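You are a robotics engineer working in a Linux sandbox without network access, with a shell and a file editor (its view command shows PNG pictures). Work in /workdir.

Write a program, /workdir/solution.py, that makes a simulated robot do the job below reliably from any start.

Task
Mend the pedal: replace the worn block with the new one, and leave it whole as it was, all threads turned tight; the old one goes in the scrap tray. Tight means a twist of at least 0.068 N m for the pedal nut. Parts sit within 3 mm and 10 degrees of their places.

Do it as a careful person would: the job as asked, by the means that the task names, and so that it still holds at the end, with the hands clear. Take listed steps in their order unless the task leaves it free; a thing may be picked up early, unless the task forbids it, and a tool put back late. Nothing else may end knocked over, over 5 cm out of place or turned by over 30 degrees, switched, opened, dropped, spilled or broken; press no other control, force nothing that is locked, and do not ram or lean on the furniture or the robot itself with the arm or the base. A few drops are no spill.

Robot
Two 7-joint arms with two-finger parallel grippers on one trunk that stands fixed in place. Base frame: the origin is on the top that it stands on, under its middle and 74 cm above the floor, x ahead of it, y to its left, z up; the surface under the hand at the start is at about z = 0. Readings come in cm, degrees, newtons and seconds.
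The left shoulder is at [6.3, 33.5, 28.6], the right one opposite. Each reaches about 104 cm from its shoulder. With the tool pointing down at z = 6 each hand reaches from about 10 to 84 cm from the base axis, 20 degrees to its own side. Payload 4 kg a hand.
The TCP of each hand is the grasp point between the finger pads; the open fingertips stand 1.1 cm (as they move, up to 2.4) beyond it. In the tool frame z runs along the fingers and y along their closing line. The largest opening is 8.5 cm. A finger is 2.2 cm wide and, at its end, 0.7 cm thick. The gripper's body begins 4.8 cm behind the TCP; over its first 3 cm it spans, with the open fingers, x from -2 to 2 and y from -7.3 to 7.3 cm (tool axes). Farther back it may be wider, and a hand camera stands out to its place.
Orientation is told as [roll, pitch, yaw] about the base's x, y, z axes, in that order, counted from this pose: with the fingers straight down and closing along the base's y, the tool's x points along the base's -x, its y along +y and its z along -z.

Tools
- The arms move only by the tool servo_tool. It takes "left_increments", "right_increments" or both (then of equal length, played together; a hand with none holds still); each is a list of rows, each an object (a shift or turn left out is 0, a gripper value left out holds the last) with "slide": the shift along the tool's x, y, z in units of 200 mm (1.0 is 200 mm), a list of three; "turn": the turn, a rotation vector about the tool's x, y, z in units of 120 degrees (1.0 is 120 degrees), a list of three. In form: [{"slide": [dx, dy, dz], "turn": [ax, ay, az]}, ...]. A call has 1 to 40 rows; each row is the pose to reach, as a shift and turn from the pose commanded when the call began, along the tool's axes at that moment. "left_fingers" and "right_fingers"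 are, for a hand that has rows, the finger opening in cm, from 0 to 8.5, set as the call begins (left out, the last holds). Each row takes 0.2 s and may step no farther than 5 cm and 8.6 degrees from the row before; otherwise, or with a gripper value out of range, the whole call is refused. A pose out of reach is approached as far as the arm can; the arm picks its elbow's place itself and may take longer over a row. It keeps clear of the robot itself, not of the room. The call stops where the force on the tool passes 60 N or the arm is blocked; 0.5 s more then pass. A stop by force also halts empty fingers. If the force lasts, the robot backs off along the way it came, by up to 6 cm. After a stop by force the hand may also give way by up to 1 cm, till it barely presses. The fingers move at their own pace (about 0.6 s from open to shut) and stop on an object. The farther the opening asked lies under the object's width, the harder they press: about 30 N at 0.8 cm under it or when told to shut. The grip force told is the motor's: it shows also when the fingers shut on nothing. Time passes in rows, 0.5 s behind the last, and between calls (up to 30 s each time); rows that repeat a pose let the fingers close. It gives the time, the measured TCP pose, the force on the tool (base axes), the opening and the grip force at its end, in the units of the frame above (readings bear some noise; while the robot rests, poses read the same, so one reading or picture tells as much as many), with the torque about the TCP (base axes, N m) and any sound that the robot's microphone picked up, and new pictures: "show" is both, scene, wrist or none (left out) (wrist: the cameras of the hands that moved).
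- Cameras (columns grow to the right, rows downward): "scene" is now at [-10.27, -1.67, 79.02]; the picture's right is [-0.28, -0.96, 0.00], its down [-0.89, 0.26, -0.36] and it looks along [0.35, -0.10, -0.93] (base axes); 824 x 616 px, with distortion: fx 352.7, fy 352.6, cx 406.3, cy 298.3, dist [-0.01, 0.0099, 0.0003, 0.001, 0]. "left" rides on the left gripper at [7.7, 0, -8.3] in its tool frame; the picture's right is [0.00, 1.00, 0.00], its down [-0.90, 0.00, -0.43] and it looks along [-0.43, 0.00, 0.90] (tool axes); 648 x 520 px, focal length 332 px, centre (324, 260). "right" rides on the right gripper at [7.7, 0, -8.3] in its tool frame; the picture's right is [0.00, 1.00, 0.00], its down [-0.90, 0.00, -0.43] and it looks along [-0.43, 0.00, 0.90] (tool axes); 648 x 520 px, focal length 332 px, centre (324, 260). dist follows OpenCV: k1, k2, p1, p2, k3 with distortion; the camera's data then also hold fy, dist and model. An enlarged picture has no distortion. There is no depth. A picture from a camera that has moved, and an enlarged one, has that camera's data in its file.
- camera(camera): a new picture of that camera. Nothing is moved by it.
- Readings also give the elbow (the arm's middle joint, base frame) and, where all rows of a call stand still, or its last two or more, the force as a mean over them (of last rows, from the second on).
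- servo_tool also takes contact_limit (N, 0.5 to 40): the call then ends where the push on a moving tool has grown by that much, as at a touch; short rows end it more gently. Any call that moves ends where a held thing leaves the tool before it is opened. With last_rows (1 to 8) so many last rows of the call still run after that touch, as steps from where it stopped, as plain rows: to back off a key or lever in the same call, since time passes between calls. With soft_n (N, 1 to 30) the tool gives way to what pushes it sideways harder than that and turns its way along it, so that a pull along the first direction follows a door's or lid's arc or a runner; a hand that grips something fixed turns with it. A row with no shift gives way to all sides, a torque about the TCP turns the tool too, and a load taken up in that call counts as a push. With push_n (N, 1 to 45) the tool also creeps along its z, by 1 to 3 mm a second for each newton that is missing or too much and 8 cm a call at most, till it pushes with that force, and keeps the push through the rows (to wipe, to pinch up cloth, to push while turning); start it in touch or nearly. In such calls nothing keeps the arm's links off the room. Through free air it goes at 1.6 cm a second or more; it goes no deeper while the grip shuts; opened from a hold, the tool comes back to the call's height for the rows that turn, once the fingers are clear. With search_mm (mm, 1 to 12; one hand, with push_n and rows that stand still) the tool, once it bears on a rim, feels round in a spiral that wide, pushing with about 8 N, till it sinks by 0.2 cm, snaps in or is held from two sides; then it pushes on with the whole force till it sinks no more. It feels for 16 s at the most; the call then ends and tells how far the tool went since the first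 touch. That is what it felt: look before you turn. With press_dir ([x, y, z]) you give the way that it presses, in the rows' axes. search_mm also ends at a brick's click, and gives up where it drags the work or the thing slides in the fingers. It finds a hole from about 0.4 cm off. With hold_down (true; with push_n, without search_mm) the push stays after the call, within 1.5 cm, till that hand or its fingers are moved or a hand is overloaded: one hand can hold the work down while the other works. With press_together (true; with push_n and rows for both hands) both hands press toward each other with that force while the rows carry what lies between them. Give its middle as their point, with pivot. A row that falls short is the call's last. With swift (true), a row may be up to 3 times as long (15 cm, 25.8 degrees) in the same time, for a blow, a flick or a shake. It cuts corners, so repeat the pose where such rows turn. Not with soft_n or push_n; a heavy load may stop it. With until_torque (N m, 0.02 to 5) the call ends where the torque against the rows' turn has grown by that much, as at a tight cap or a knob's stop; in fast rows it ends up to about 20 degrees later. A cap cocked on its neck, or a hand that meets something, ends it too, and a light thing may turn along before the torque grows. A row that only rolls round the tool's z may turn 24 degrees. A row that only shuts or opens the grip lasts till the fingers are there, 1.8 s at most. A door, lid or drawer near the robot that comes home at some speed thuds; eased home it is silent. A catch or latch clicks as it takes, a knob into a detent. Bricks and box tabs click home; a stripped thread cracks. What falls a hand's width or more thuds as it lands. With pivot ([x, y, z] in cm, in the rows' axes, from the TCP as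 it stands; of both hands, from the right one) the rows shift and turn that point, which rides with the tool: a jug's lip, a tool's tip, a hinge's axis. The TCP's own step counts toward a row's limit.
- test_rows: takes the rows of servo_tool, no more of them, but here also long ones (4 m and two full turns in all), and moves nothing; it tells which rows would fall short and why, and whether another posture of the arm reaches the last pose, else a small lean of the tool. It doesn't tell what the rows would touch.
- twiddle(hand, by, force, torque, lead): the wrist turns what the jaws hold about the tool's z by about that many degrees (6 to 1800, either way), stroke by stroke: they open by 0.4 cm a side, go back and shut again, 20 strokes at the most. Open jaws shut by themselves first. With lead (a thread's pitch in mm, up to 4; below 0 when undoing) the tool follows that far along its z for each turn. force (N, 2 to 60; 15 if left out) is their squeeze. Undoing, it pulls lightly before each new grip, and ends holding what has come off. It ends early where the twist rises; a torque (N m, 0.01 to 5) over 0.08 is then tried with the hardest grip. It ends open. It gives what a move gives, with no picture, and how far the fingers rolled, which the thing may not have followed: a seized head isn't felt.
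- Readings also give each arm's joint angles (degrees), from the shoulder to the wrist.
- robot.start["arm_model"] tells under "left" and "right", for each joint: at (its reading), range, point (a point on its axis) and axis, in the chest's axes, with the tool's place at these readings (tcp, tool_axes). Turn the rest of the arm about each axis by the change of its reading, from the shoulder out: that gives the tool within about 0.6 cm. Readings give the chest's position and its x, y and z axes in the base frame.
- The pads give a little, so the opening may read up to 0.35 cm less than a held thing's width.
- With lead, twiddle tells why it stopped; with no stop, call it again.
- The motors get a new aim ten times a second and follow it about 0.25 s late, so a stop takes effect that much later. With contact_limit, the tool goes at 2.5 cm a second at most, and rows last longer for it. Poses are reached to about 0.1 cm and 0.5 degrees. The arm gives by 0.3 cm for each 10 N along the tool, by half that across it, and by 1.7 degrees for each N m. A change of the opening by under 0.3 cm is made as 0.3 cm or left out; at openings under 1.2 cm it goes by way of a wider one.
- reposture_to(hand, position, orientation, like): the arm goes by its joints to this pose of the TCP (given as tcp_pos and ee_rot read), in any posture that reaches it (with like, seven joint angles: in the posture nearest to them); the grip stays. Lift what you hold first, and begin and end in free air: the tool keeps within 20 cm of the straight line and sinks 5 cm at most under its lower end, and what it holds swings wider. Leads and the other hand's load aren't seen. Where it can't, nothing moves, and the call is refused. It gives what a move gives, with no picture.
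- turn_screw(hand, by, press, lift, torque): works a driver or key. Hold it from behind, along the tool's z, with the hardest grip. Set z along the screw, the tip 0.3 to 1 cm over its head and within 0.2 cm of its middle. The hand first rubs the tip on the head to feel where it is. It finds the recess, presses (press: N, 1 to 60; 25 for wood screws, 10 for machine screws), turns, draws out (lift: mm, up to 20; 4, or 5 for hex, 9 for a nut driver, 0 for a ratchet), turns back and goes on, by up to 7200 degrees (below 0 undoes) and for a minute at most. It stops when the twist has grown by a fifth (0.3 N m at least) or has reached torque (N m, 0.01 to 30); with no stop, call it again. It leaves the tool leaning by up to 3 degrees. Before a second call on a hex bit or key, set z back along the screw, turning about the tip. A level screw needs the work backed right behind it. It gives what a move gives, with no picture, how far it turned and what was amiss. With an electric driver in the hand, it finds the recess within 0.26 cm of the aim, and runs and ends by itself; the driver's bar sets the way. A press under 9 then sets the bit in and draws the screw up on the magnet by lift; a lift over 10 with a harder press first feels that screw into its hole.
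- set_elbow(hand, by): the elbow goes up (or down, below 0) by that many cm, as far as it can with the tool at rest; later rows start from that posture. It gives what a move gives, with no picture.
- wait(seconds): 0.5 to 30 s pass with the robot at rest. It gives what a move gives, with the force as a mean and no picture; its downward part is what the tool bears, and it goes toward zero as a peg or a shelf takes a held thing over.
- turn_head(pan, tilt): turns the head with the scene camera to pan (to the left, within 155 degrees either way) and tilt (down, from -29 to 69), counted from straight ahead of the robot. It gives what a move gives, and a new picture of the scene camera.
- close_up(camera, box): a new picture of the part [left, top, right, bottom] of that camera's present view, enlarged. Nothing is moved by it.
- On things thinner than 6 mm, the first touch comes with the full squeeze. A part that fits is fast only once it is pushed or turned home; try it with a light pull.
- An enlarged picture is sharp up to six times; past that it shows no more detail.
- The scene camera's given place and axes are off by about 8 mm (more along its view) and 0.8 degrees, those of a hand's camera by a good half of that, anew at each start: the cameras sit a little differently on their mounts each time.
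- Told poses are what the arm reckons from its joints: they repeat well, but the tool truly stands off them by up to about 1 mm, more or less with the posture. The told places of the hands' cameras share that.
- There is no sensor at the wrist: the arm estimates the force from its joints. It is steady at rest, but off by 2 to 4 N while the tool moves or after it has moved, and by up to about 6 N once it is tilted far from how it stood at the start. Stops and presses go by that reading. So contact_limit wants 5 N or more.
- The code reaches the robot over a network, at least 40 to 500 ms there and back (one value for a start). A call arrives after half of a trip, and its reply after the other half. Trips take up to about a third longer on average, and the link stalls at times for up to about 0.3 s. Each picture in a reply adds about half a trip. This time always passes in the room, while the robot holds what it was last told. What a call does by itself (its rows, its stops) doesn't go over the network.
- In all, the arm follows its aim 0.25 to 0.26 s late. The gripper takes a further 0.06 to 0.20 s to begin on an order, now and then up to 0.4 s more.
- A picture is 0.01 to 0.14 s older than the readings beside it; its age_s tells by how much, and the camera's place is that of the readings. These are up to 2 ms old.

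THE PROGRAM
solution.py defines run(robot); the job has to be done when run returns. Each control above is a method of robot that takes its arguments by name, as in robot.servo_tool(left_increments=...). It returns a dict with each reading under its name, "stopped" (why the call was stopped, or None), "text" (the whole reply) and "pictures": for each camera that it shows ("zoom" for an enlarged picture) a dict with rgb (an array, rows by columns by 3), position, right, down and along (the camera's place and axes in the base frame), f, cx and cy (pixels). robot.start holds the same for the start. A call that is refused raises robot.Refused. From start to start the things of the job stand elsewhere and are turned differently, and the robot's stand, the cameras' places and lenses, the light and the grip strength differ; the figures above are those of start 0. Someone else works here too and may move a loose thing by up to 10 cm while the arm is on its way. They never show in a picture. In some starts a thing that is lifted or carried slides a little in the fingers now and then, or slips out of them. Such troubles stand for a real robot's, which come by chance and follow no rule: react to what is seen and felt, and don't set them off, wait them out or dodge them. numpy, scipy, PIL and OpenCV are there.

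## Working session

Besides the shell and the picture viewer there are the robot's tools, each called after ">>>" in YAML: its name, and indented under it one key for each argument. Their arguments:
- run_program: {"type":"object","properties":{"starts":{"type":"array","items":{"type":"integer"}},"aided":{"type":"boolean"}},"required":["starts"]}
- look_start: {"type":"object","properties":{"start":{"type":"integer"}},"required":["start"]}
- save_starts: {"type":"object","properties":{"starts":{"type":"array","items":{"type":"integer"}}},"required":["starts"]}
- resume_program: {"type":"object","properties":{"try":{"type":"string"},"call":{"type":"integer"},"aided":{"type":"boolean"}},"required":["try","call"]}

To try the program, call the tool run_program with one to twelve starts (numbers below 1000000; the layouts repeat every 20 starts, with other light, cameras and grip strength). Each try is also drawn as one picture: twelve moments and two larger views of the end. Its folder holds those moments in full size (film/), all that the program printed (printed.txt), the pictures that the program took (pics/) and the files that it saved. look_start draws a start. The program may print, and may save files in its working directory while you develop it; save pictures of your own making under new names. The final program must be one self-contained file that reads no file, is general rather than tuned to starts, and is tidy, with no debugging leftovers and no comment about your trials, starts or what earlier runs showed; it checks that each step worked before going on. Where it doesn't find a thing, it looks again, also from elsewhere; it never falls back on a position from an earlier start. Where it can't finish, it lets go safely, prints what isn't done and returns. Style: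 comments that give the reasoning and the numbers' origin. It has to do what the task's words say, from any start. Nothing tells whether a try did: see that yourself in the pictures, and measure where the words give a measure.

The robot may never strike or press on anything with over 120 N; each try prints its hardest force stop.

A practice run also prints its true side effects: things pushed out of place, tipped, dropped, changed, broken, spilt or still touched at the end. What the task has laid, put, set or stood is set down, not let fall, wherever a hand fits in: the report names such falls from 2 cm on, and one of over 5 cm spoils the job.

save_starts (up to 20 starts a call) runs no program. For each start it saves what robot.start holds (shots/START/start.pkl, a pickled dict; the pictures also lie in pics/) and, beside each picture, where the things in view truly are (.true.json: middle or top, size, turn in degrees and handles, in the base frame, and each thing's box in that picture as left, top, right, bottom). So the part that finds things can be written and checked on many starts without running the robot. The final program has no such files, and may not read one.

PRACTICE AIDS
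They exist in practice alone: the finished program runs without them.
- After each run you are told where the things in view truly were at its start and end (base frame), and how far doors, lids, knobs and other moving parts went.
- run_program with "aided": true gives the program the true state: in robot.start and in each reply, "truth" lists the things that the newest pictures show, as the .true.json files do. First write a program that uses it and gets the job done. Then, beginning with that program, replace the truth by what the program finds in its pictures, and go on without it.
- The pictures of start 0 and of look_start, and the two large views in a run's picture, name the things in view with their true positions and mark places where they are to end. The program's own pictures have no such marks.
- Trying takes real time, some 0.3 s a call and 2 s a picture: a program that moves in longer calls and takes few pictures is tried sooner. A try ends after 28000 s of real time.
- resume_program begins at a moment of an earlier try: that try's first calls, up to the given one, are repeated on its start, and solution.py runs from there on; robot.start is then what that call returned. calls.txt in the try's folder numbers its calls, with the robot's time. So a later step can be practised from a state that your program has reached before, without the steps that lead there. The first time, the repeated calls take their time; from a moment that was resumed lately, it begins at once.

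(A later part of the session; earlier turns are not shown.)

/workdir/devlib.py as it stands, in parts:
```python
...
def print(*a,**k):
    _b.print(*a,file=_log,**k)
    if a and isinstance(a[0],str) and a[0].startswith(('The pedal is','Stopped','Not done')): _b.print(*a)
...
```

```bash
cd /workdir && for d in runs/048_start*; do echo == $d; grep -E 'INJECT|TROUBLE|Stopped|DRAG |unreachable' $d/log.txt | cut -c1-200 | head -24; done
```

```text
== runs/048_start11
INJECT 0 share 0.80 -> worn block [22.6, -6.4, 5.1] y-90 t0 | pedal [23.4  8. ]
INJECT scrapped SET DOWN worn block [23.0, -8.3, 5.1] y-90 t0 | scrap tray [23.0, -8.5, 2.3] y-90 t0 438
INJECT 1 share 0.80 -> worn block [23.2, -7.0, 5.1] y-96 t0 | pedal [23.4  8. ]
INJECT scrapped SET DOWN worn block [23.0, -8.5, 5.1] y-90 t0 | scrap tray [23.0, -8.5, 2.3] y-90 t0 501
INJECT 2 share 0.40 -> worn block [23.3, 1.4, 4.8] y-92 t32 | pedal [23.4  8. ]
   TROUBLE move <- set_down <- scrap <- persist <run_path>.Failed: the arm did not get where it was sent
   unreachable [  15.     1.9    8.5 -180.    37.4]  row 8 (row 8: the arm would meet the robot's body; short by 16.0 cm and 2.0 degrees; no clear posture reaches the last po
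   unreachable [  16.     7.9    8.5 -180.    37.4]  row 7, 8 (row 7: the arm would meet the robot's body; short by 0.1 cm and 13.0 degrees; another posture of the arm reache
   unreachable [  16.    10.9    8.5 -180.    37.4]  row 8 (row 8: the arm would meet the robot's body; short by 10.9 cm and 0.0 degrees; another posture of the arm reaches t
   unreachable [  16.     4.9    8.5 -180.    37.4]  row 7, 8 (row 7: the arm would meet the robot's body; short by 0.0 cm and 5.0 degrees; no clear posture reaches the last 
   TROUBLE _answer <- call <- untangle <- travel <- set_down <- put_aside <- persist Refused: it found no way there; nothing moved
   TROUBLE _answer <- call <- untangle <- travel <- overview <- survey <- persist Refused: it found no way there; nothing moved
   TROUBLE _answer <- call <- untangle <- travel <- overview <- survey <- persist <- run Refused: it found no way there; nothing moved
Stopped it found no way there; nothing moved
   unreachable [  15.     1.9    8.5 -180.    37.4]  row 8 (row 8: the arm would meet the robot's body; short by 15.9 cm and 2.0 degrees; no clear posture reaches the last po
   unreachable [  16.     7.9    8.5 -180.    37.4]  row 8 (row 8: the arm would meet the robot's body; short by 4.9 cm and 0.0 degrees; another posture of the arm reaches th
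   unreachable [  16.    10.9    8.5 -180.    37.4]  row 8 (row 8: the arm would meet the robot's body; short by 9.0 cm and 0.0 degrees; another posture of the arm reaches th
   unreachable [  16.     4.9    8.5 -180.    37.4]  row 8 (row 8: the arm would meet the robot's body; short by 12.0 cm and 0.0 degrees; no clear posture reaches the last po
== runs/048_start13
INJECT 0 share 0.20 -> worn block [28.0, 0.2, 4.7] y-81 t0 | pedal [28.6  8. ]
INJECT scrapped SET DOWN worn block [28.0, -8.4, 5.1] y-90 t0 | scrap tray [28.0, -8.5, 2.3] y-90 t0 452
INJECT 1 share 0.60 -> worn block [27.9, -9.1, 2.5] y149 t90 | pedal [28.6  8. ]
INJECT scrapped SET DOWN worn block [28.0, -8.5, 2.5] y168 t90 | scrap tray [27.7, -8.5, 2.3] y-90 t0 528
INJECT 2 share 0.40 -> worn block [34.1, 2.2, 2.1] y-8 t90 | pedal [28.6  8. ]
INJECT scrapped SET DOWN worn block [28.0, -8.4, 2.5] y-13 t90 | scrap tray [27.7, -8.4, 2.3] y-89 t0 612
INJECT 3 share 0.80 -> worn block [26.2, -5.4, 2.5] y83 t90 | pedal [28.6  8. ]
INJECT scrapped SET DOWN worn block [27.9, -7.8, 2.5] y-11 t90 | scrap tray [27.7, -7.8, 2.3] y-90 t0 699
INJECT 4 share 0.20 -> worn block [35.8, 2.6, 2.1] y-61 t90 | pedal [28.6  8. ]
INJECT scrapped SET DOWN worn block [27.7, -7.2, 2.5] y1 t90 | scrap tray [27.7, -7.3, 2.3] y-89 t0 784
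== runs/048_start16
INJECT 0 share 0.00 -> worn block [23.6, -11.4, 4.1] y-90 t56 | pedal [23.6 -1.9]
   TROUBLE best_spot <- spot_in_tray <- scrap <- persist <run_path>.Failed: there is no place to put the worn block
   TROUBLE _answer <- call <- untangle <- travel <- set_down <- put_aside <- persist Refused: it found no way there; nothing moved
   TROUBLE _answer <- call <- untangle <- travel <- overview <- survey <- persist Refused: it found no way there; nothing moved
   TROUBLE _answer <- call <- untangle <- travel <- overview <- survey <- persist <- run Refused: it found no way there; nothing moved
Stopped it found no way there; nothing moved
== runs/048_start2
INJECT 0 share 0.80 -> worn block [26.7, -9.1, 4.6] y-170 t55 | pedal [28.3  2.9]
   TROUBLE persist <- run <run_path>.Failed: the worn block cannot be got to its place
Stopped the worn block cannot be got to its place
== runs/048_start5
INJECT 0 share 0.80 -> worn block [32.3, -5.3, 4.3] y-78 t62 | pedal [28.5  8. ]
INJECT scrapped SET DOWN worn block [27.9, -8.4, 5.1] y89 t0 | scrap tray [28.1, -8.5, 2.3] y-90 t0 504
INJECT 1 share 0.00 -> worn block [28.5, 1.0, 4.7] y89 t0 | pedal [28.5  8. ]
INJECT scrapped SET DOWN worn block [28.1, -8.4, 5.1] y91 t0 | scrap tray [28.1, -8.5, 2.3] y-90 t0 567
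INJECT 2 share 0.00 -> worn block [27.4, -1.5, 4.1] y90 t55 | pedal [28.5  8. ]
INJECT scrapped SET DOWN worn block [28.9, -8.5, 5.1] y0 t0 | scrap tray [28.0, -8.5, 2.3] y-90 t0 644
INJECT 3 share 0.80 -> worn block [27.8, -5.9, 5.1] y0 t0 | pedal [28.5  8. ]
INJECT scrapped SET DOWN worn block [28.0, -8.4, 5.1] y0 t0 | scrap tray [28.0, -8.5, 2.3] y-90 t0 708
INJECT 4 share 0.20 -> worn block [27.7, -2.0, 4.4] y0 t47 | pedal [28.5  8. ]
INJECT scrapped SET DOWN worn block [28.8, -8.5, 5.1] y-90 t0 | scrap tray [28.0, -8.5, 2.3] y-90 t0 784
== runs/048_start8
INJECT 0 share 0.20 -> worn block [33.2, -3.7, 4.7] y-109 t0 | pedal [33.5  3. ]
INJECT scrapped SET DOWN worn block [33.1, -13.4, 5.1] y-180 t0 | scrap tray [33.0, -13.5, 2.3] y-90 t0 505
INJECT 1 share 0.40 -> worn block [36.4, -7.0, 4.4] y-157 t54 | pedal [33.5  3. ]
INJECT scrapped SET DOWN worn block [32.5, -13.3, 2.5] y-177 t90 | scrap tray [33.0, -13.4, 2.3] y-90 t0 647
INJECT 2 share 0.20 -> worn block [37.8, -4.5, 2.1] y-108 t90 | pedal [33.5  3. ]
   TROUBLE pick_up <- scrap <- persist <run_path>.Failed: the worn block could not be picked up
   TROUBLE pick_up <- scrap <- persist <run_path>.Failed: the worn block could not be picked up
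INJECT scrapped SET DOWN worn block [33.7, -13.3, 2.5] y-91 t90 | scrap tray [33.5, -13.3, 2.3] y-91 t0 1818
INJECT 3 share 0.00 -> worn block [34.3, -6.4, 4.1] y3 t124 | pedal [33.5  3. ]
   TROUBLE best_spot <- spot_in_tray <- scrap <- persist <run_path>.Failed: there is no place to put the worn block
INJECT scrapped SET DOWN worn block [33.7, -13.5, 2.5] y89 t90 | scrap tray [33.6, -13.5, 2.3] y-91 t0 2005
INJECT 4 share 0.20 -> worn block [34.5, -5.8, 4.9] y54 t90 | pedal [33.5  3. ]
INJECT scrapped SET DOWN worn block [34.0, -13.1, 2.5] y-68 t90 | scrap tray [33.6, -13.0, 2.3] y-90 t0 2119
```

```bash
cd /workdir && n=$(grep -n 'INJECT 2' runs/048_start11/log.txt | cut -d: -f1); tail -n +$n runs/048_start11/log.txt | grep -v 'doubt\|fit#' | cut -c1-260 | head -40; echo; n=$(grep -n 'INJECT 0' runs/048_start16/log.txt | cut -d: -f1); tail -n +$n runs/048_start16/log.txt | grep -v 'doubt\|fit#' | cut -c1-260 | head -40
```

```text
INJECT 2 share 0.40 -> worn block [23.3, 1.4, 4.8] y-92 t32 | pedal [23.4  8. ]
      truth scrap tray [23.0, -8.5, 2.3] y-90 t0
      truth rubber block [23.4, 11.3, 9.4] y-90 t0 | new block [31.2, 17.9, 4.7] y37 t0 | worn block [23.3, 1.4, 4.8] y-92 t32
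      truth rubber block [23.4, 11.3, 9.4] y-90 t0 | new block [31.2, 17.9, 4.7] y37 t0 | worn block [23.3, 1.4, 4.8] y-92 t32
      truth rubber block [23.4, 11.3, 9.4] y-90 t0 | new block [31.2, 17.9, 4.7] y37 t0 | worn block [23.3, 1.4, 4.8] y-92 t32
      truth rubber block [23.4, 11.3, 9.4] y-90 t0 | new block [31.2, 17.9, 4.7] y37 t0 | worn block [23.3, 1.4, 4.8] y-92 t32
      truth rubber block [23.4, 11.3, 9.4] y-90 t0 | new block [31.2, 17.9, 4.7] y37 t0 | worn block [23.3, 1.4, 4.8] y-92 t32
      truth rubber block [23.4, 11.3, 9.4] y-90 t0 | new block [31.2, 17.9, 4.7] y37 t0 | worn block [23.3, 1.4, 4.8] y-92 t32
      truth rubber block [23.4, 11.3, 9.4] y-90 t0 | new block [31.2, 17.9, 4.7] y37 t0 | worn block [23.3, 1.4, 4.8] y-92 t32
      truth rubber block [23.4, 11.3, 9.4] y-90 t0 | new block [31.2, 17.9, 4.7] y37 t0 | worn block [23.3, 1.4, 4.8] y-92 t32
      truth rubber block [23.4, 11.3, 9.4] y-90 t0 | new block [31.2, 17.9, 4.7] y37 t0 | worn block [23.3, 1.4, 4.8] y-92 t32
      truth rubber block [23.4, 11.3, 9.4] y-90 t0 | new block [31.2, 17.9, 4.7] y37 t0 | worn block [23.3, 1.4, 4.8] y-92 t32
      truth rubber block [23.4, 11.3, 9.4] y-90 t0 | new block [31.2, 17.9, 4.7] y37 t0 | worn block [23.3, 1.4, 4.8] y-92 t32
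      truth rubber block [23.4, 11.3, 9.4] y-90 t0 | new block [31.2, 17.9, 4.7] y37 t0 | worn block [23.3, 1.4, 4.8] y-92 t32
      truth rubber block [23.4, 11.3, 9.4] y-90 t0 | new block [31.2, 17.9, 4.7] y37 t0 | worn block [23.3, 1.4, 4.8] y-92 t32
      truth rubber block [23.4, 11.3, 9.4] y-90 t0 | new block [31.2, 17.9, 4.7] y37 t0 | worn block [23.3, 1.4, 4.8] y-92 t32
      truth rubber block [23.4, 11.3, 9.4] y-90 t0 | new block [31.2, 17.9, 4.7] y37 t0 | worn block [23.3, 1.4, 4.8] y-92 t32
      truth rubber block [23.4, 11.3, 9.4] y-90 t0 | new block [31.2, 17.9, 4.7] y37 t0 | worn block [23.3, 1.4, 4.8] y-92 t32
      truth rubber block [23.4, 11.3, 9.4] y-90 t0 | new block [31.2, 17.9, 4.7] y37 t0 | worn block [23.3, 1.4, 4.8] y-92 t32
      truth rubber block [23.4, 11.3, 9.4] y-90 t0 | new block [31.2, 17.9, 4.7] y37 t0 | worn block [23.3, 1.4, 4.8] y-92 t32
      truth rubber block [23.4, 11.3, 9.4] y-90 t0 | new block [31.2, 17.9, 4.7] y37 t0 | worn block [23.3, 1.4, 4.8] y-92 t32
      truth rubber block [23.4, 11.3, 9.4] y-90 t0 | new block [31.2, 17.9, 4.7] y37 t0 | worn block [23.3, 1.4, 4.8] y-92 t32
      truth rubber block [23.4, 11.3, 9.4] y-90 t0 | new block [31.2, 17.9, 4.7] y37 t0 | worn block [23.3, 1.4, 4.8] y-92 t32
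      truth rubber block [23.4, 11.3, 9.4] y-90 t0 | new block [31.2, 17.9, 4.7] y37 t0 | worn block [23.3, 1.4, 4.8] y-92 t32
      truth rubber block [23.4, 11.3, 9.4] y-90 t0 | new block [31.2, 17.9, 4.7] y37 t0 | worn block [23.3, 1.4, 4.8] y-92 t32
      truth rubber block [23.4, 11.3, 9.4] y-90 t0 | new block [31.2, 17.9, 4.7] y37 t0 | worn block [23.3, 1.4, 4.8] y-92 t32
      truth rubber block [23.4, 11.3, 9.4] y-90 t0 | new block [31.2, 17.9, 4.7] y37 t0 | worn block [23.3, 1.4, 4.8] y-92 t32
      truth rubber block [23.4, 11.3, 9.4] y-90 t0 | new block [31.2, 17.9, 4.7] y37 t0 | worn block [23.3, 1.4, 4.8] y-92 t32
      truth rubber block [23.4, 11.3, 9.4] y-90 t0 | new block [31.2, 17.9, 4.7] y37 t0 | worn block [23.3, 1.4, 4.8] y-92 t32
   grasp worn block [ 23.1   1.1   9.  -92.4   7.5] 0.0 0 merit 3.2
      truth rubber block [23.4, 11.3, 9.4] y-90 t0 | new block [31.2, 17.9, 4.7] y37 t0 | worn block [23.3, 1.4, 4.8] y-92 t32
      truth rubber block [23.4, 11.3, 9.4] y-90 t0 | new block [31.2, 17.9, 4.7] y37 t0 | worn block [23.3, 1.4, 4.8] y-92 t32
[ 648.5] closed on worn block: p [23.28  2.68  8.64] yaw -91.6 tilt 7.4 w 2.30 F [ 1.3 -2.5  0. ] el [20.49, -18.7, 65.41]  
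   spot for worn block [ 22.9  -7.1   8.4 -89.9   0. ] need 2
   SLID worn block [-1.77 -0.06  3.67] t32 -> [-1.77 -0.01  3.69] t40 at 653.8 (held 3.3 s)
      truth scrap tray [23.0, -8.5, 2.3] y-90 t0
   spot for worn block [ 22.9  -7.1   8.4 -89.8   0. ] need 2
      in hand [-3.95  0.    6.29] rot [  0.4 -42.9  -0.3] -> [-4.13 -0.03  6.29] rot [  0.6 -42.9  -0.3] q 0.06 truth worn block foot~[-1.73  0.02  7.48] t39 (hand tilt 0)
   SLIDSEEN worn block [-3.83 -0.03  6.6 ] rot [  0.5 -37.4  -0.5] q 1.00 after 0.06 worn block foot~[-1.73  0.02  7.48] t39 (hand tilt 0)
[ 658.8] SHORT of [ 23.   -9.4  11.7 -89.8  37.4]: p [23.05 -8.52 11.85] yaw -90.1 tilt 24.1 w 2.30 F [ 1.  -0.6  0.9] el [21.19, -36.09, 67.7]  

INJECT 0 share 0.00 -> worn block [23.6, -11.4, 4.1] y-90 t56 | pedal [23.6 -1.9]
      truth scrap tray [23.0, -18.5, 2.3] y-90 t0
      truth rubber block [23.6, 1.3, 9.4] y-90 t0 | new block [30.7, -4.2, 4.7] y109 t0 | worn block [23.6, -11.4, 4.1] y-90 t56
      truth rubber block [23.6, 1.3, 9.4] y-90 t0 | new block [30.7, -4.2, 4.7] y109 t0 | worn block [23.6, -11.4, 4.1] y-90 t56
      truth rubber block [23.6, 1.3, 9.4] y-90 t0 | new block [30.7, -4.2, 4.7] y109 t0 | worn block [23.6, -11.4, 4.1] y-90 t56
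      truth rubber block [23.6, 1.3, 9.4] y-90 t0 | new block [30.7, -4.2, 4.7] y109 t0 | worn block [23.6, -11.4, 4.1] y-90 t56
      truth rubber block [23.6, 1.3, 9.4] y-90 t0 | new block [30.7, -4.2, 4.7] y109 t0 | worn block [23.6, -11.4, 4.1] y-90 t56
      truth rubber block [23.6, 1.3, 9.4] y-90 t0 | new block [30.7, -4.2, 4.7] y109 t0 | worn block [23.6, -11.4, 4.1] y-90 t56
      truth rubber block [23.6, 1.3, 9.4] y-90 t0 | new block [30.7, -4.2, 4.7] y109 t0 | worn block [23.6, -11.4, 4.1] y-90 t56
   grasp worn block [ 23.3  -9.3   5.8 -81.1  15. ] -0.35 0 merit 1.6
      truth rubber block [23.6, 1.3, 9.4] y-90 t0 | new block [30.7, -4.2, 4.7] y109 t0 | worn block [23.6, -11.4, 4.1] y-90 t56
      truth rubber block [23.6, 1.3, 9.4] y-90 t0 | new block [30.7, -4.2, 4.7] y109 t0 | worn block [23.6, -11.4, 4.1] y-90 t56
[ 489.9] closed on worn block: p [ 23.94 -13.25   7.19] yaw -81.9 tilt 14.8 w 2.33 F [ 0.6 -1.1  0.4] el [24.11, -32.08, 66.59]  
   TROUBLE best_spot <- spot_in_tray <- scrap <- persist <run_path>.Failed: there is no place to put the worn block
   SLID worn block [ 1.23 -0.03  3.39] t59 -> [ 1.17 -0.09  3.37] t43 at 501.8 (held 9.9 s)
      truth scrap tray [23.0, -18.5, 2.3] y-90 t0
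      truth rubber block [23.6, 1.3, 9.4] y-90 t0 | new block [30.7, -4.2, 4.7] y109 t0 | worn block [28.5, -2.0, 29.7] y0 t43
   spot for worn block [  21.3   24.2    2.7 -120.    47.4] need 2
   TROUBLE _answer <- call <- untangle <- travel <- set_down <- put_aside <- persist Refused: it found no way there; nothing moved
   TROUBLE _answer <- call <- untangle <- travel <- overview <- survey <- persist Refused: it found no way there; nothing moved
   TROUBLE _answer <- call <- untangle <- travel <- overview <- survey <- persist <- run Refused: it found no way there; nothing moved
Stopped it found no way there; nothing moved
   spot for worn block [  21.3   24.2    2.7 -120.    47.4] need 2
   MOVED worn block [29.  -1.6  7. ] -> [31.1 -1.4  3.2] y-180 t117 at 539.8 tcp [29.66, -2.01, 11.05]
f.side + '_ee_rot'],
                                      ^^^^^^^^^^^^^^^^^^^^^^^^^^^^^^^^^^^^^^^^^^^^^^
                                      like=[float(angle) for angle in like]))
                                      ^^^^^^^^^^^^^^^^^^^^^^^^^^^^^^^^^^^^^^
           ~~~~~~~~~~~~^^
Refused: it found no way there; nothing moved

rubber block [23.6, 1.3, 9.4] y-90 t0 | new block [30.8, -4.2, 4.7] y107 t0 | end plate [18.0, 10.2, 1.1] y-90 t0 | pedal nut [20.1, 16.1, 1.5] y-31 t0 | pedal nut [26.1, 15.1, 1.5] y59 t0 | pedal cap [29.1, 10.1, 1.6] y-180 t0 | worn block [31.1, -1.4, 3.2] y
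```

```bash
cd /workdir && n=$(grep -n 'INJECT 0' runs/048_start2/log.txt | cut -d: -f1); tail -n +$n runs/048_start2/log.txt | grep -v 'doubt\|fit#' | cut -c1-200 | head -70
```

```text
INJECT 0 share 0.80 -> worn block [26.7, -9.1, 4.6] y-170 t55 | pedal [28.3  2.9]
      truth scrap tray [28.0, -13.5, 2.3] y-90 t0
      truth rubber block [28.5, 6.3, 9.4] y-90 t0 | new block [35.2, 3.7, 4.7] y100 t0 | worn block [26.7, -9.1, 4.6] y-170 t55
      truth rubber block [28.5, 6.3, 9.4] y-90 t0 | new block [35.2, 3.7, 4.7] y100 t0 | worn block [26.7, -9.1, 4.6] y-170 t55
      truth rubber block [28.5, 6.3, 9.4] y-90 t0 | new block [35.2, 3.7, 4.7] y100 t0 | worn block [26.7, -9.1, 4.6] y-170 t55
      truth rubber block [28.5, 6.3, 9.4] y-90 t0 | new block [35.2, 3.7, 4.7] y100 t0 | worn block [26.7, -9.1, 4.6] y-170 t55
      truth rubber block [28.5, 6.3, 9.4] y-90 t0 | new block [35.2, 3.7, 4.7] y100 t0 | worn block [26.7, -9.1, 4.6] y-170 t55
      truth rubber block [28.5, 6.3, 9.4] y-90 t0 | new block [35.2, 3.7, 4.7] y100 t0 | worn block [26.7, -9.1, 4.6] y-170 t55
      truth rubber block [28.5, 6.3, 9.4] y-90 t0 | new block [35.2, 3.7, 4.7] y100 t0 | worn block [26.7, -9.1, 4.6] y-170 t55
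      truth rubber block [28.5, 6.3, 9.4] y-90 t0 | new block [35.2, 3.7, 4.7] y100 t0 | worn block [26.7, -9.1, 4.6] y-170 t55
      truth rubber block [28.5, 6.3, 9.4] y-90 t0 | new block [35.2, 3.7, 4.7] y100 t0 | worn block [26.7, -9.1, 4.6] y-170 t55
      truth rubber block [28.5, 6.3, 9.4] y-90 t0 | new block [35.2, 3.7, 4.7] y100 t0 | worn block [26.7, -9.1, 4.6] y-170 t55
      truth rubber block [28.5, 6.3, 9.4] y-90 t0 | new block [35.2, 3.7, 4.7] y100 t0 | worn block [26.7, -9.1, 4.6] y-170 t55
      truth rubber block [28.5, 6.3, 9.4] y-90 t0 | new block [35.2, 3.7, 4.7] y100 t0 | worn block [26.7, -9.1, 4.6] y-170 t55
      truth rubber block [28.5, 6.3, 9.4] y-90 t0 | new block [35.2, 3.7, 4.7] y100 t0 | worn block [26.7, -9.1, 4.6] y-170 t55
      truth rubber block [28.5, 6.3, 9.4] y-90 t0 | new block [35.2, 3.7, 4.7] y100 t0 | worn block [26.7, -9.1, 4.6] y-170 t55
      truth rubber block [28.5, 6.3, 9.4] y-90 t0 | new block [35.2, 3.7, 4.7] y100 t0 | worn block [26.7, -9.1, 4.6] y-170 t55
      truth rubber block [28.5, 6.3, 9.4] y-90 t0 | new block [35.2, 3.7, 4.7] y100 t0 | worn block [26.7, -9.1, 4.6] y-170 t55
   grasp worn block [ 26.3  -6.7   8.6 -74.2 -15. ] 0.0 0 merit 4.8
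      truth rubber block [28.5, 6.3, 9.4] y-90 t0 | new block [35.2, 3.7, 4.7] y100 t0 | worn block [26.7, -9.1, 4.6] y-170 t55
      truth rubber block [28.5, 6.3, 9.4] y-90 t0 | new block [35.2, 3.7, 4.7] y100 t0 | worn block [26.7, -9.1, 4.6] y-170 t55
[ 492.1] closed on worn block: p [25.91 -6.71  7.97] yaw -73.9 tilt -15.1 w 2.28 F [-0.9  0.8  2.2] el [20.5, -15.89, 64.21]  
   spot for worn block [  28.1  -15.4    8.8 -269.    39.7] need 2
      truth scrap tray [28.0, -13.5, 2.3] y-90 t0
   SLID worn block [-1.69 -0.08  3.9 ] t6 -> [-1.77  0.1   3.81] t46 at 513.4 (held 19.3 s)
      truth scrap tray [28.0, -13.5, 2.3] y-90 t0
      truth rubber block [28.5, 6.3, 9.4] y-90 t0 | new block [35.2, 3.7, 4.7] y100 t0 | worn block [36.1, 2.9, 29.1] y-90 t46
   spot for worn block [  28.1  -15.3    8.8 -269.1   39.7] need 2
      truth scrap tray [28.0, -13.5, 2.3] y-90 t0
   SLID worn block [-1.7  -0.09  3.84] t7 -> [-1.8   0.07  3.83] t46 at 535.8 (held 41.7 s)
      truth scrap tray [28.0, -13.5, 2.3] y-90 t0
      truth rubber block [28.5, 6.3, 9.4] y-90 t0 | new block [35.2, 3.7, 4.7] y100 t0 | worn block [36.1, 2.9, 29.2] y-90 t46
   spot for worn block [  28.1  -15.3    8.8 -269.1   39.7] need 2
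      truth scrap tray [28.0, -13.5, 2.3] y-90 t0
   SLID worn block [-1.75 -0.12  3.87] t6 -> [-1.76  0.06  3.85] t46 at 558.1 (held 64.0 s)
      truth scrap tray [28.0, -13.5, 2.3] y-90 t0
      truth rubber block [28.5, 6.3, 9.4] y-90 t0 | new block [35.2, 3.7, 4.7] y100 t0 | worn block [36.1, 2.9, 29.1] y-90 t46
   spot for worn block [  28.1  -15.4    8.8 -269.2   39.7] need 2
      truth scrap tray [28.0, -13.5, 2.3] y-90 t0
   SLID worn block [-1.75 -0.04  3.84] t6 -> [-1.74  0.07  3.81] t46 at 580.3 (held 86.2 s)
      truth scrap tray [28.0, -13.5, 2.3] y-90 t0
      truth rubber block [28.5, 6.3, 9.4] y-90 t0 | new block [35.2, 3.7, 4.7] y100 t0 | worn block [36.1, 2.9, 29.1] y-90 t46
   spot for worn block [  28.1  -15.3    8.8 -269.    39.7] need 2
      truth scrap tray [28.0, -13.5, 2.3] y-90 t0
   SLID worn block [-1.73 -0.07  3.94] t7 -> [-1.74  0.07  3.88] t46 at 602.5 (held 108.4 s)
      truth scrap tray [28.0, -13.5, 2.3] y-90 t0
      truth rubber block [28.5, 6.3, 9.4] y-90 t0 | new block [35.2, 3.7, 4.7] y100 t0 | worn block [36.1, 2.9, 29.1] y-90 t46
   spot for worn block [  28.1  -15.3    8.8 -269.    39.7] need 2
      truth scrap tray [28.0, -13.5, 2.3] y-90 t0
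   SLID worn block [-1.72 -0.05  3.87] t6 -> [-1.78  0.08  3.87] t46 at 624.6 (held 130.5 s)
      truth scrap tray [28.0, -13.5, 2.3] y-90 t0
      truth rubber block [28.5, 6.3, 9.4] y-90 t0 | new block [35.2, 3.7, 4.7] y100 t0 | worn block [36.1, 2.9, 29.2] y-90 t46
   spot for worn block [  28.1  -15.4    8.8 -269.    39.7] need 2
      truth scrap tray [28.0, -13.5, 2.3] y-90 t0
   SLID worn block [-1.73 -0.12  3.79] t6 -> [-1.82  0.11  3.8 ] t46 at 647.1 (held 153.0 s)
      truth scrap tray [28.0, -13.5, 2.3] y-90 t0
      truth rubber block [28.5, 6.3, 9.4] y-90 t0 | new block [35.2, 3.7, 4.7] y100 t0 | worn block [36.1, 3.0, 29.1] y-90 t46
   spot for worn block [  28.1  -15.4    8.9 -269.1   39.7] need 2
      truth scrap tray [28.0, -13.5, 2.3] y-90 t0
   SLID worn block [-1.7  -0.03  3.89] t6 -> [-1.81  0.07  3.82] t46 at 669.3 (held 175.2 s)
      truth scrap tray [28.0, -13.5, 2.3] y-90 t0
      truth rubber block [28.5, 6.3, 9.4] y-90 t0 | new block [35.2, 3.7, 4.7] y100 t0 | worn block [36.1, 2.9, 29.2] y-90 t46
   spot for worn block [  28.1  -15.3    8.8 -269.1   39.7] need 2
      truth scrap tray [28.0, -13.5, 2.3] y-90 t0
   SLID worn block [-1.72 -0.04  3.79] t6 -> [-1.77  0.04  3.81] t46 at 691.7 (held 197.6 s)
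      truth scrap tray [28.0, -13.5, 2.3] y-90 t0
      truth rubber block [28.5, 6.3, 9.4] y-90 t0 | new block [35.2, 3.7, 4.7] y100 t0 | worn block [36.1, 2.9, 29.1] y-90 t46
   spot for worn block [  28.1  -15.3    8.9 -269.    39.7] need 2
      truth scrap tray [28.0, -13.5, 2.3] y-90 t0
   SLID worn block [-1.75 -0.11  3.91] t7 -> [-1.8   0.03  3.8 ] t46 at 713.7 (held 219.6 s)
```

```bash
cd /workdir && tail -22 runs/048_start16/calls.txt | cut -c1-260; grep -c untangled runs/04*/log.txt | grep -v ':0'; grep -h untangled runs/04*/log.txt | cut -c1-220 | head; sed -n 1,200p devlib.py
```

```text
222 491.9 s servo_tool
223 498.1 s servo_tool
224 501.8 s servo_tool
225 501.9 s camera
226 502.4 s close_up
227 502.9 s close_up
228 503.9 s test_rows
229 505.4 s servo_tool
230 506.6 s servo_tool
231 507.5 s servo_tool
232 508.8 s servo_tool
233 509.4 s test_rows
234 510.3 s servo_tool
235 519.3 s servo_tool
236 527.9 s servo_tool
237 536.0 s servo_tool
238 537.2 s servo_tool
239 538.5 s servo_tool
240 539.8 s servo_tool
241 543.9 s servo_tool
242 546.7 s wait
243 546.9 s camera
runs/042_start6/log.txt:1
runs/044_start16/log.txt:1
runs/045_start16/log.txt:1
runs/046_start16/log.txt:1
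runs/047_start116/log.txt:1
runs/048_start16/log.txt:1
[  13.0] untangled [19.1, 0.8, 8.0, 85.0, 0.0, 94.0, 169.0]: p [ 37.57 -26.6   42.01] yaw 0.1 tilt -0.2 w 8.52 F [-0.6  1.9 -0.4] el [6.79, -33.29, 70.69]  
[  12.4] untangled [18.2, 1.6, 6.7, 84.2, -0.5, 94.2, 168.9]: p [ 37.93 -26.06  41.99] yaw 0.5 tilt 0.0 w 8.53 F [ 0.1  0.2 -0.4] el [7.3, -33.1, 70.62]  
[  12.6] untangled [18.5, 1.6, 6.6, 84.2, -0.3, 94.0, 168.6]: p [ 37.97 -25.9   42.02] yaw 0.5 tilt -0.2 w 8.53 F [-0.7  1.2  0.2] el [7.29, -33.11, 70.6]  
[  12.3] untangled [19.3, 1.4, 7.4, 84.4, -0.1, 93.8, 168.4]: p [ 37.98 -26.01  42.  ] yaw 0.4 tilt -0.4 w 8.53 F [-0.6  1.4  0.7] el [7.2, -33.2, 70.62]  
[  12.0] untangled [28.4, -2.0, 19.5, 87.7, 0.7, 94.1, 171.1]: p [ 36.07 -28.6   42.03] yaw 0.0 tilt -0.1 w 8.53 F [ 0.1 -0.6  3.1] el [5.18, -34.09, 70.6]  
[  12.2] untangled [16.8, 1.4, 4.5, 84.4, 0.1, 93.8, 168.2]: p [ 37.92 -25.91  42.01] yaw 0.4 tilt -0.4 w 8.53 F [-0.7  1.2  1. ] el [7.2, -33.2, 70.62]  
import numpy as np, cv2, pickle
class _Dev:
    def __init__(s): s.n=0; s.job=None; s.save=True; s.truth={}; s.quiet=False
    def name(s,kind):
        for k,v in s.g.items():
            if v is kind: return k
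        return 'kind'
    def overlay(s,view,kind,T):
        put=s.g['put']
        im=view.rgb.astype(np.uint8).copy()
        im[view.hidden>0.5]=(im[view.hidden>0.5]*0.75+[0,0,50]).astype(np.uint8)
        for o in kind.outlines:
            cv2.polylines(im,[cv2.convexHull((view.project(put(T,o.points))*16).astype(np.int32))],True,(0,255,0),1,cv2.LINE_AA,4)
        e=view.edges(kind,T,3);e=e[e[:,6]>0]
        px=view.project(put(T,e[:,:3]))-view.misses(e,T)[:,None]*e[:,3:5]
        for g in px: cv2.circle(im,tuple((g*16).astype(int)),18,(255,0,255),-1,cv2.LINE_AA,4)
        return im
    def fit(s,views,kind,r):
        if s.quiet: return
        s.n+=1;T=r.pose
        tilt=np.degrees(np.arccos(np.clip(T[2,2],-1,1)))
        print('      fit#%d %s q %.2f seen %.2f at %s yaw %.1f tilt %.1f'%(s.n,s.name(kind),r.quality,r.seen,np.round(T[:3,3],2),np.degrees(np.arctan2(T[1,0],T[0,0])),tilt))
        if s.save:
            cv2.imwrite('f%03d_%s.jpg'%(s.n,s.name(kind)),s.overlay(views[-1],kind,T)[...,::-1],[1,80])
    def reply(s,rep):
        for t in rep.get('truth') or []:
            if t['name'] in('ped scrap',):continue
            s.truth.setdefault(t['name'],{})
        s.last=rep.get('truth') or getattr(s,'last',[])
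    def tr(s,*names):
        return ' | '.join('%s %s y%d t%d'%(t['name'],t['centre'],t['yaw'],t['tilt']) for t in getattr(s,'last',[]) if 'centre' in t and any(n in t['name'] for n in names))
    def say(s,tag,*names):
        h=s.job.hand;r=h.reply
        print('[%6.1f] %s: p %s yaw %.1f tilt %.1f w %.2f F %s el %s  %s'%(r['clock'],tag,np.round(h.place,2),h.yaw,h.tilt,h.width,np.round(h.force,1),r['right_elbow'],s.tr(*names)))
DEV=_Dev();DEV.g=globals()
def _got(s,rep): s.reply(rep); return rep
def _keep(s,pic):
    s.k=getattr(s,'k',0)+1;j=s.job
    pickle.dump(dict(pic={k:v for k,v in pic.items() if k!='rgb'},jpg=cv2.imencode('.png',pic['rgb'])[1],tool=j.hand.pose,w=j.hand.width,mount=j.mount.copy(),cast=j.cast,pedal=j.pedal.copy(),held=j.held,in_hand=j.in_hand,lying=dict(j.lying),truth=getattr(s,'last',[]),fit=s.n+1),open('k%03d_f%03d.pkl'%(s.k,s.n+1),'wb'))
def _rel(s,tool,T):
    L=np.linalg.inv(tool)@T;R=L[:3,:3]@np.diag([-1,1,-1.])
    return '%s rot %s'%(np.round(L[:3,3],2),np.round(Rotation.from_matrix(R).as_euler('ZYX',degrees=True)[::-1],1))
def _bare(s,view,pixels,marks):
    im=s.g['sample'](view.rgb,pixels).astype(np.uint8);im2=im.copy();im2[marks]=im2[marks]//2+np.uint8([100,0,100])
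    s.b=getattr(s,'b',0)+1;cv2.imwrite('bare%d.png'%s.b,cv2.resize(np.vstack([im,im2])[...,::-1],None,fx=2,fy=2))
def _fail(s):
    import traceback;print(traceback.format_exc()[-900:])
    s.reply(s.job.robot.camera(camera='scene'));print(s.tr(''))
_Dev.got=_got;_Dev.keep=_keep;_Dev.rel=_rel;_Dev.bare=_bare;_Dev.fail=_fail

def _reply(s,rep):
    new=rep.get('truth') or []
    if not new: return
    s.last=new;j=s.job
    seen=s.__dict__.setdefault('seen',{});cnt={}
    for t in new:
        if 'centre' not in t: continue
        c=np.array(t['centre']);n=t['name']
        if n=='pedal nut' or (j and j.held and j.held.split()[-1] in n and n!='rubber block'): seen.pop(n,None);continue
        if n in seen and np.linalg.norm(seen[n]-c)>1.0 and 'clock' in rep: print('   MOVED %s %s -> %s y%d t%d at %.1f tcp %s'%(n,seen[n],c,t['yaw'],t['tilt'],rep['clock'],rep.get('right_tcp_pos')))
        seen[n]=c
    if j and j.held and 'right_tcp_pos' in rep:
        key={'cap':'pedal cap'}.get(j.held,'pedal nut' if 'nut' in j.held else j.held)
        c=[t for t in new if t['name']==key]
        if c:
            t=min(c,key=lambda t:np.linalg.norm(np.array(t['centre'])-j.hand.place))
            L=s.g['put'](np.linalg.inv(j.hand.pose),t['centre'])
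            if getattr(s,'grip',(None,))[0]==j.held and (np.linalg.norm(L-s.grip[1])>0.3 or abs(t['tilt']-s.grip[2])>2.5 and abs(j.hand.tilt)<2):
                print('   SLID %s %s t%d -> %s t%d at %.1f (held %.1f s)'%(j.held,np.round(s.grip[1],2),s.grip[2],np.round(L,2),t['tilt'],rep['clock'],rep['clock']-s.t0))
            if getattr(s,'grip',(None,))[0]!=j.held: s.t0=rep['clock']
            s.grip=(j.held,L,t['tilt'])
    elif j and not j.held: s.grip=(None,)
_Dev.reply=_reply
def _fail(s):
    import traceback;print(traceback.format_exc()[-500:])
    s.job.robot.wait(seconds=2);s.reply(s.job.robot.camera(camera='scene'));print(s.tr('block','plate','nut','cap'))
    s.end()
_Dev.fail=_fail

def _end(s): print(' '*3000+'.')
def _held_truth(s):
    j=s.job;key={'cap':'pedal cap'}.get(j.held,'pedal nut' if 'nut' in j.held else j.held)
    c=[t for t in getattr(s,'last',[]) if t['name']==key]
    if not c: return ''
    t=min(c,key=lambda t:np.linalg.norm(np.array(t['centre'])-j.hand.place))
    L=s.g['put'](np.linalg.inv(j.hand.pose),t['centre']);L[2]+=s.g['KINDS'][j.held].height/2
    return '%s foot~%s t%d (hand tilt %.0f)'%(key,np.round(L,2),t['tilt'],j.hand.tilt)
_Dev.end=_end;_Dev.held_truth=_held_truth;_Dev.before=lambda s,hand,rows,options:None

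def _trouble(s):
    import traceback;t=traceback.format_exc().split('\n');print('   TROUBLE',' <- '.join(l.split(' in ')[-1] for l in t[::-1] if l.strip().startswith('File')),t[-2])
_Dev.trouble=_trouble
import builtins as _b
_log=open('log.txt','w',buffering=1)
def print(*a,**k):
    _b.print(*a,file=_log,**k)
    if a and isinstance(a[0],str) and a[0].startswith(('The pedal is','Stopped','Not done')): _b.print(*a)
_Dev.end=lambda s:None
```

```bash
cd /workdir && cat > solution.py <<'EOF'
import numpy as np
def run(robot):
    r=robot.wait(seconds=0.5)
    print(r['right_tcp_pos'],r['right_ee_rot'],r['right_joint angles'],r['right_elbow'],r['left_tcp_pos'],r['left_elbow'])
    p=np.array(r['right_tcp_pos']);b=np.degrees(np.arctan2(p[1]+33.5,p[0]-6.3))
    print('bearing',b)
    for pos,like in ((p,[b,15,0,80,0,85,r['right_joint angles'][6]]),(p+(8,-10,0),[b,15,0,80,0,85,r['right_joint angles'][6]]),(p+(8,-10,0),[b,15,0,80,0,85,90])):
        try:
            q=robot.reposture_to(hand='right',position=[float(v) for v in pos],orientation=r['right_ee_rot'],like=[float(v) for v in like])
            print('ok',q['right_joint angles']);break
        except robot.Refused as e: print('refused',e)
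EOF
```

```text
(no output)
```

>>> resume_program:
  try: "048_start16"
  call: 229

```text
start 16: the program ran to its end; ended at 507 s after 4 calls; force stops 0; side effects: ped worn is still touched; picture: runs/049_start16/film.png
truly, at the start (base frame, cm): rubber block middle [23.5, 1.3, 9.4], turned -90.0 degrees; new block middle [30.7, -4.2, 4.7], turned 109.0 degrees; end plate middle [23.5, -2.0, 13.3], turned -90.0 degrees; pedal nut middle [23.5, 1.3, 14.0], turned -90.0 degrees; pedal nut middle [23.5, -5.3, 14.0], turned -90.0 degrees; pedal cap middle [23.5, -2.0, 14.2], turned -90.0 degrees; worn block middle [23.5, -5.3, 9.4], turned -90.0 degrees; ped scrap top [23.0, -18.5, 1.3], turned -90.0 degrees; pedal leaflet middle [48.2, -5.8, 13.3], turned -90.0 degrees; pedal body middle [23.5, -2.0, 7.5], turned -90.0 degrees; scrap tray middle [23.0, -18.5, 2.3], turned -90.0 degrees; pedal board middle [23.0, -2.0, 0.8], turned -90.0 degrees
truly, at the end (base frame, cm): rubber block middle [23.6, 1.3, 9.4], turned -90.0 degrees; new block middle [30.7, -4.2, 4.7], turned 109.0 degrees; end plate middle [18.0, 10.2, 1.1], turned -90.0 degrees; pedal nut middle [20.1, 16.1, 1.5], turned -31.0 degrees; pedal nut middle [26.1, 15.1, 1.5], turned 59.0 degrees; pedal cap middle [29.1, 10.1, 1.6], turned -180.0 degrees; worn block middle [28.4, -2.1, 38.6], turned 0.0 degrees; ped scrap top [23.0, -18.5, 1.3], turned -90.0 degrees; pedal leaflet middle [48.2, -5.8, 13.3], turned -90.0 degrees; pedal body middle [23.6, -2.0, 7.5], turned -90.0 degrees; pedal board middle [23.0, -2.0, 0.8], turned -90.0 degrees; scrap tray middle [23.0, -18.5, 2.3], turned -90.0 degrees
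[29.63, -2.02, 42.01] [0.1, -0.2, -0.3] [-88.5, -17.1, -119.5, 72.9, -15.0, 98.0, 145.5] [4.21, -20.21, 68.61] [25.96, 46.21, 50.09] [-1.49, 50.21, 66.3]
bearing 53.45765364793189
refused it found no way there; nothing moved
refused it found no way there; nothing moved
refused it found no way there; nothing moved
```

```bash
cd /workdir && cat > solution.py <<'EOF'
import numpy as np
def run(robot):
    r=robot.wait(seconds=0.5)
    print([j['range'] for j in robot.start['arm_model']['right']['joints']] if 'arm_model' in robot.start else '')
    def attempt(pos,rot):
        b=np.degrees(np.arctan2(pos[1]+33.5,pos[0]-6.3))
        try:
            q=robot.reposture_to(hand='right',position=[float(v) for v in pos],orientation=rot,like=[float(v) for v in [b,15,0,80,0,85,r['right_joint angles'][6]]])
            print('ok',pos,q['right_joint angles']);return True
        except robot.Refused as e: print('refused',pos,e)
    if attempt((38,-26,42),r['right_ee_rot']): return
    for k in range(4):
        r=robot.servo_tool(right_increments=[{'slide':[-2/20*s,-6/20*s,0]} for s in (0.5,1)])
        print(r['right_tcp_pos'],r['right_ee_rot'],r['right_joint angles'],r['right_elbow'])
        if attempt(r['right_tcp_pos'],r['right_ee_rot']): return
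EOF
```

```text
(no output)
```

>>> resume_program:
  try: "048_start16"
  call: 229

```text
start 16: the program crashed; ended at 507 s after 1 calls; force stops 0; side effects: ped worn is still touched; picture: runs/050_start16/film.png
truly, at the start (base frame, cm): rubber block middle [23.5, 1.3, 9.4], turned -90.0 degrees; new block middle [30.7, -4.2, 4.7], turned 109.0 degrees; end plate middle [23.5, -2.0, 13.3], turned -90.0 degrees; pedal nut middle [23.5, 1.3, 14.0], turned -90.0 degrees; pedal nut middle [23.5, -5.3, 14.0], turned -90.0 degrees; pedal cap middle [23.5, -2.0, 14.2], turned -90.0 degrees; worn block middle [23.5, -5.3, 9.4], turned -90.0 degrees; ped scrap top [23.0, -18.5, 1.3], turned -90.0 degrees; pedal leaflet middle [48.2, -5.8, 13.3], turned -90.0 degrees; pedal body middle [23.5, -2.0, 7.5], turned -90.0 degrees; scrap tray middle [23.0, -18.5, 2.3], turned -90.0 degrees; pedal board middle [23.0, -2.0, 0.8], turned -90.0 degrees
truly, at the end (base frame, cm): rubber block middle [23.6, 1.3, 9.4], turned -90.0 degrees; new block middle [30.7, -4.2, 4.7], turned 109.0 degrees; end plate middle [18.0, 10.2, 1.1], turned -90.0 degrees; pedal nut middle [20.1, 16.1, 1.5], turned -31.0 degrees; pedal nut middle [26.1, 15.1, 1.5], turned 59.0 degrees; pedal cap middle [29.1, 10.1, 1.6], turned -180.0 degrees; worn block middle [28.4, -2.1, 38.6], turned 0.0 degrees; ped scrap top [23.0, -18.5, 1.3], turned -90.0 degrees; pedal leaflet middle [48.2, -5.8, 13.3], turned -90.0 degrees; pedal body middle [23.6, -2.0, 7.5], turned -90.0 degrees; pedal board middle [23.0, -2.0, 0.8], turned -90.0 degrees; scrap tray middle [23.0, -18.5, 2.3], turned -90.0 degrees
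Traceback (most recent call last):
  File "solution.py", line 4, in run
    print([j['range'] for j in robot.start['arm_model']['right']['joints']] if 'arm_model' in robot.start else '')
                               ~~~~~~~~~~~~~~~~~~~~~~~~~~~~~~~~~^^^^^^^^^^
KeyError: 'joints'
```

```bash
cd /workdir && sed -i "s/^    print(\[j\['range'\].*$/    print(robot.start.get('arm_model',{}).get('right'))/" solution.py
```

```text
(no output)
```

>>> resume_program:
  try: "048_start16"
  call: 229

```text
start 16: the program ran to its end; ended at 512 s after 10 calls; force stops 0; side effects: ped worn is still touched; picture: runs/051_start16/film.png
truly, at the start (base frame, cm): rubber block middle [23.5, 1.3, 9.4], turned -90.0 degrees; new block middle [30.7, -4.2, 4.7], turned 109.0 degrees; end plate middle [23.5, -2.0, 13.3], turned -90.0 degrees; pedal nut middle [23.5, 1.3, 14.0], turned -90.0 degrees; pedal nut middle [23.5, -5.3, 14.0], turned -90.0 degrees; pedal cap middle [23.5, -2.0, 14.2], turned -90.0 degrees; worn block middle [23.5, -5.3, 9.4], turned -90.0 degrees; ped scrap top [23.0, -18.5, 1.3], turned -90.0 degrees; pedal leaflet middle [48.2, -5.8, 13.3], turned -90.0 degrees; pedal body middle [23.5, -2.0, 7.5], turned -90.0 degrees; scrap tray middle [23.0, -18.5, 2.3], turned -90.0 degrees; pedal board middle [23.0, -2.0, 0.8], turned -90.0 degrees
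truly, at the end (base frame, cm): rubber block middle [23.6, 1.3, 9.4], turned -90.0 degrees; new block middle [30.7, -4.2, 4.7], turned 109.0 degrees; end plate middle [18.0, 10.2, 1.1], turned -90.0 degrees; pedal nut middle [20.1, 16.1, 1.5], turned -31.0 degrees; pedal nut middle [26.1, 15.1, 1.5], turned 59.0 degrees; pedal cap middle [29.1, 10.1, 1.6], turned -180.0 degrees; worn block middle [36.3, -26.0, 38.6], turned 0.0 degrees; ped scrap top [23.0, -18.5, 1.3], turned -90.0 degrees; pedal leaflet middle [48.2, -5.8, 13.3], turned -90.0 degrees; scrap tray middle [23.0, -18.5, 2.3], turned -90.0 degrees
{'at': [122.05, -30.65, 72.4, 94.29, 29.23, 94.92, 130.9], 'range': [[-175.0, 175.0], [-126.0, 126.0], [-175.0, 175.0], [2.0, 145.0], [-175.0, 175.0], [-117.0, 117.0], [-175.0, 175.0]], 'point': [[6.0, -33.0, -12.83], [6.46, -32.71, 0.0], [12.69, -41.47, 18.1], [17.94, -50.22, 36.51], [31.0, -34.11, 38.68], [37.85, -26.08, 39.63], [37.88, -26.03, 22.88]], 'axis': [[0.0, 0.0, 1.0], [-0.8476, -0.5307, 0.0], [-0.2705, 0.4321, -0.8603], [-0.6915, 0.5345, 0.486], [-0.6477, -0.7566, -0.0894], [-0.7596, 0.6504, -0.0005], [-0.0027, -0.0024, 1.0]], 'slides': [False, False, False, False, False, False, False], 'tcp': [37.92, -26.0, 8.68], 'tool_axes': [[-1.0, -0.0058, -0.0027], [-0.0058, 1.0, 0.0024], [0.0027, 0.0024, -1.0]]}
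refused (38, -26, 42) it found no way there; nothing moved
[31.61, -8.03, 41.99] [0.1, -0.2, -0.3] [-89.2, -12.0, -116.3, 78.2, -10.8, 96.1, 150.9] [4.4, -23.7, 69.61]
refused [31.61, -8.03, 41.99] it found no way there; nothing moved
[33.59, -14.04, 41.93] [0.2, -0.2, -0.3] [-91.6, -7.9, -112.9, 81.8, -7.4, 94.8, 157.5] [4.68, -26.6, 70.2]
refused [33.59, -14.04, 41.93] it found no way there; nothing moved
[35.55, -20.02, 41.99] [0.2, -0.1, -0.3] [-98.4, -5.2, -112.0, 83.3, -5.0, 94.5, 165.6] [5.21, -28.4, 70.4]
refused [35.55, -20.02, 41.99] it found no way there; nothing moved
[37.57, -26.03, 42.0] [0.2, -0.2, -0.3] [-117.2, -4.1, -121.2, 83.3, -3.7, 94.4, 175.4] [6.31, -29.09, 70.51]
refused [37.57, -26.03, 42.0] it found no way there; nothing moved
```

```bash
cd /workdir && cat > solution.py <<'EOF'
import numpy as np
def run(robot):
    r=robot.servo_tool(right_increments=[{'slide':[0,0,0.2*s]} for s in range(1,6)])
    r=robot.servo_tool(right_increments=[{'slide':[0,0,0]}]*3,right_fingers=5)
    r=robot.servo_tool(right_increments=[{'slide':[0,0,-0.2*s]} for s in range(1,6)])
    def attempt(pos,rot):
        b=np.degrees(np.arctan2(pos[1]+33.5,pos[0]-6.3))
        try:
            q=robot.reposture_to(hand='right',position=[float(v) for v in pos],orientation=rot,like=[float(v) for v in [b,15,0,80,0,85,r['right_joint angles'][6]]])
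            print('ok',pos,q['right_joint angles']);return True
        except robot.Refused as e: print('refused',pos,e)
    print(r['right_joint angles'])
    attempt(r['right_tcp_pos'],r['right_ee_rot'])
EOF
```

```text
(no output)
```

>>> resume_program:
  try: "048_start16"
  call: 229

```text
start 16: the program ran to its end; ended at 518 s after 4 calls; force stops 0; side effects: ped worn was dropped, not set down; picture: runs/052_start16/film.png
truly, at the start (base frame, cm): rubber block middle [23.5, 1.3, 9.4], turned -90.0 degrees; new block middle [30.7, -4.2, 4.7], turned 109.0 degrees; end plate middle [23.5, -2.0, 13.3], turned -90.0 degrees; pedal nut middle [23.5, 1.3, 14.0], turned -90.0 degrees; pedal nut middle [23.5, -5.3, 14.0], turned -90.0 degrees; pedal cap middle [23.5, -2.0, 14.2], turned -90.0 degrees; worn block middle [23.5, -5.3, 9.4], turned -90.0 degrees; ped scrap top [23.0, -18.5, 1.3], turned -90.0 degrees; pedal leaflet middle [48.2, -5.8, 13.3], turned -90.0 degrees; pedal body middle [23.5, -2.0, 7.5], turned -90.0 degrees; scrap tray middle [23.0, -18.5, 2.3], turned -90.0 degrees; pedal board middle [23.0, -2.0, 0.8], turned -90.0 degrees
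truly, at the end (base frame, cm): rubber block middle [23.6, 1.3, 9.4], turned -90.0 degrees; new block middle [30.7, -4.2, 4.7], turned 109.0 degrees; end plate middle [18.0, 10.2, 1.1], turned -90.0 degrees; pedal nut middle [20.1, 16.1, 1.5], turned -31.0 degrees; pedal nut middle [26.1, 15.1, 1.5], turned 59.0 degrees; pedal cap middle [29.1, 10.1, 1.6], turned -180.0 degrees; worn block middle [30.9, 2.4, 2.1], turned -38.0 degrees; ped scrap top [23.0, -18.5, 1.3], turned -90.0 degrees; pedal leaflet middle [48.2, -5.8, 13.3], turned -90.0 degrees; pedal body middle [23.6, -2.0, 7.5], turned -90.0 degrees; pedal board middle [23.0, -2.0, 0.8], turned -90.0 degrees; scrap tray middle [23.0, -18.5, 2.3], turned -90.0 degrees
[-88.1, -16.9, -119.4, 73.1, -14.8, 97.8, 145.2]
ok [29.54, -2.02, 42.01] [64.6, 10.0, 15.3, 74.9, -2.7, 95.1, 130.1]
```

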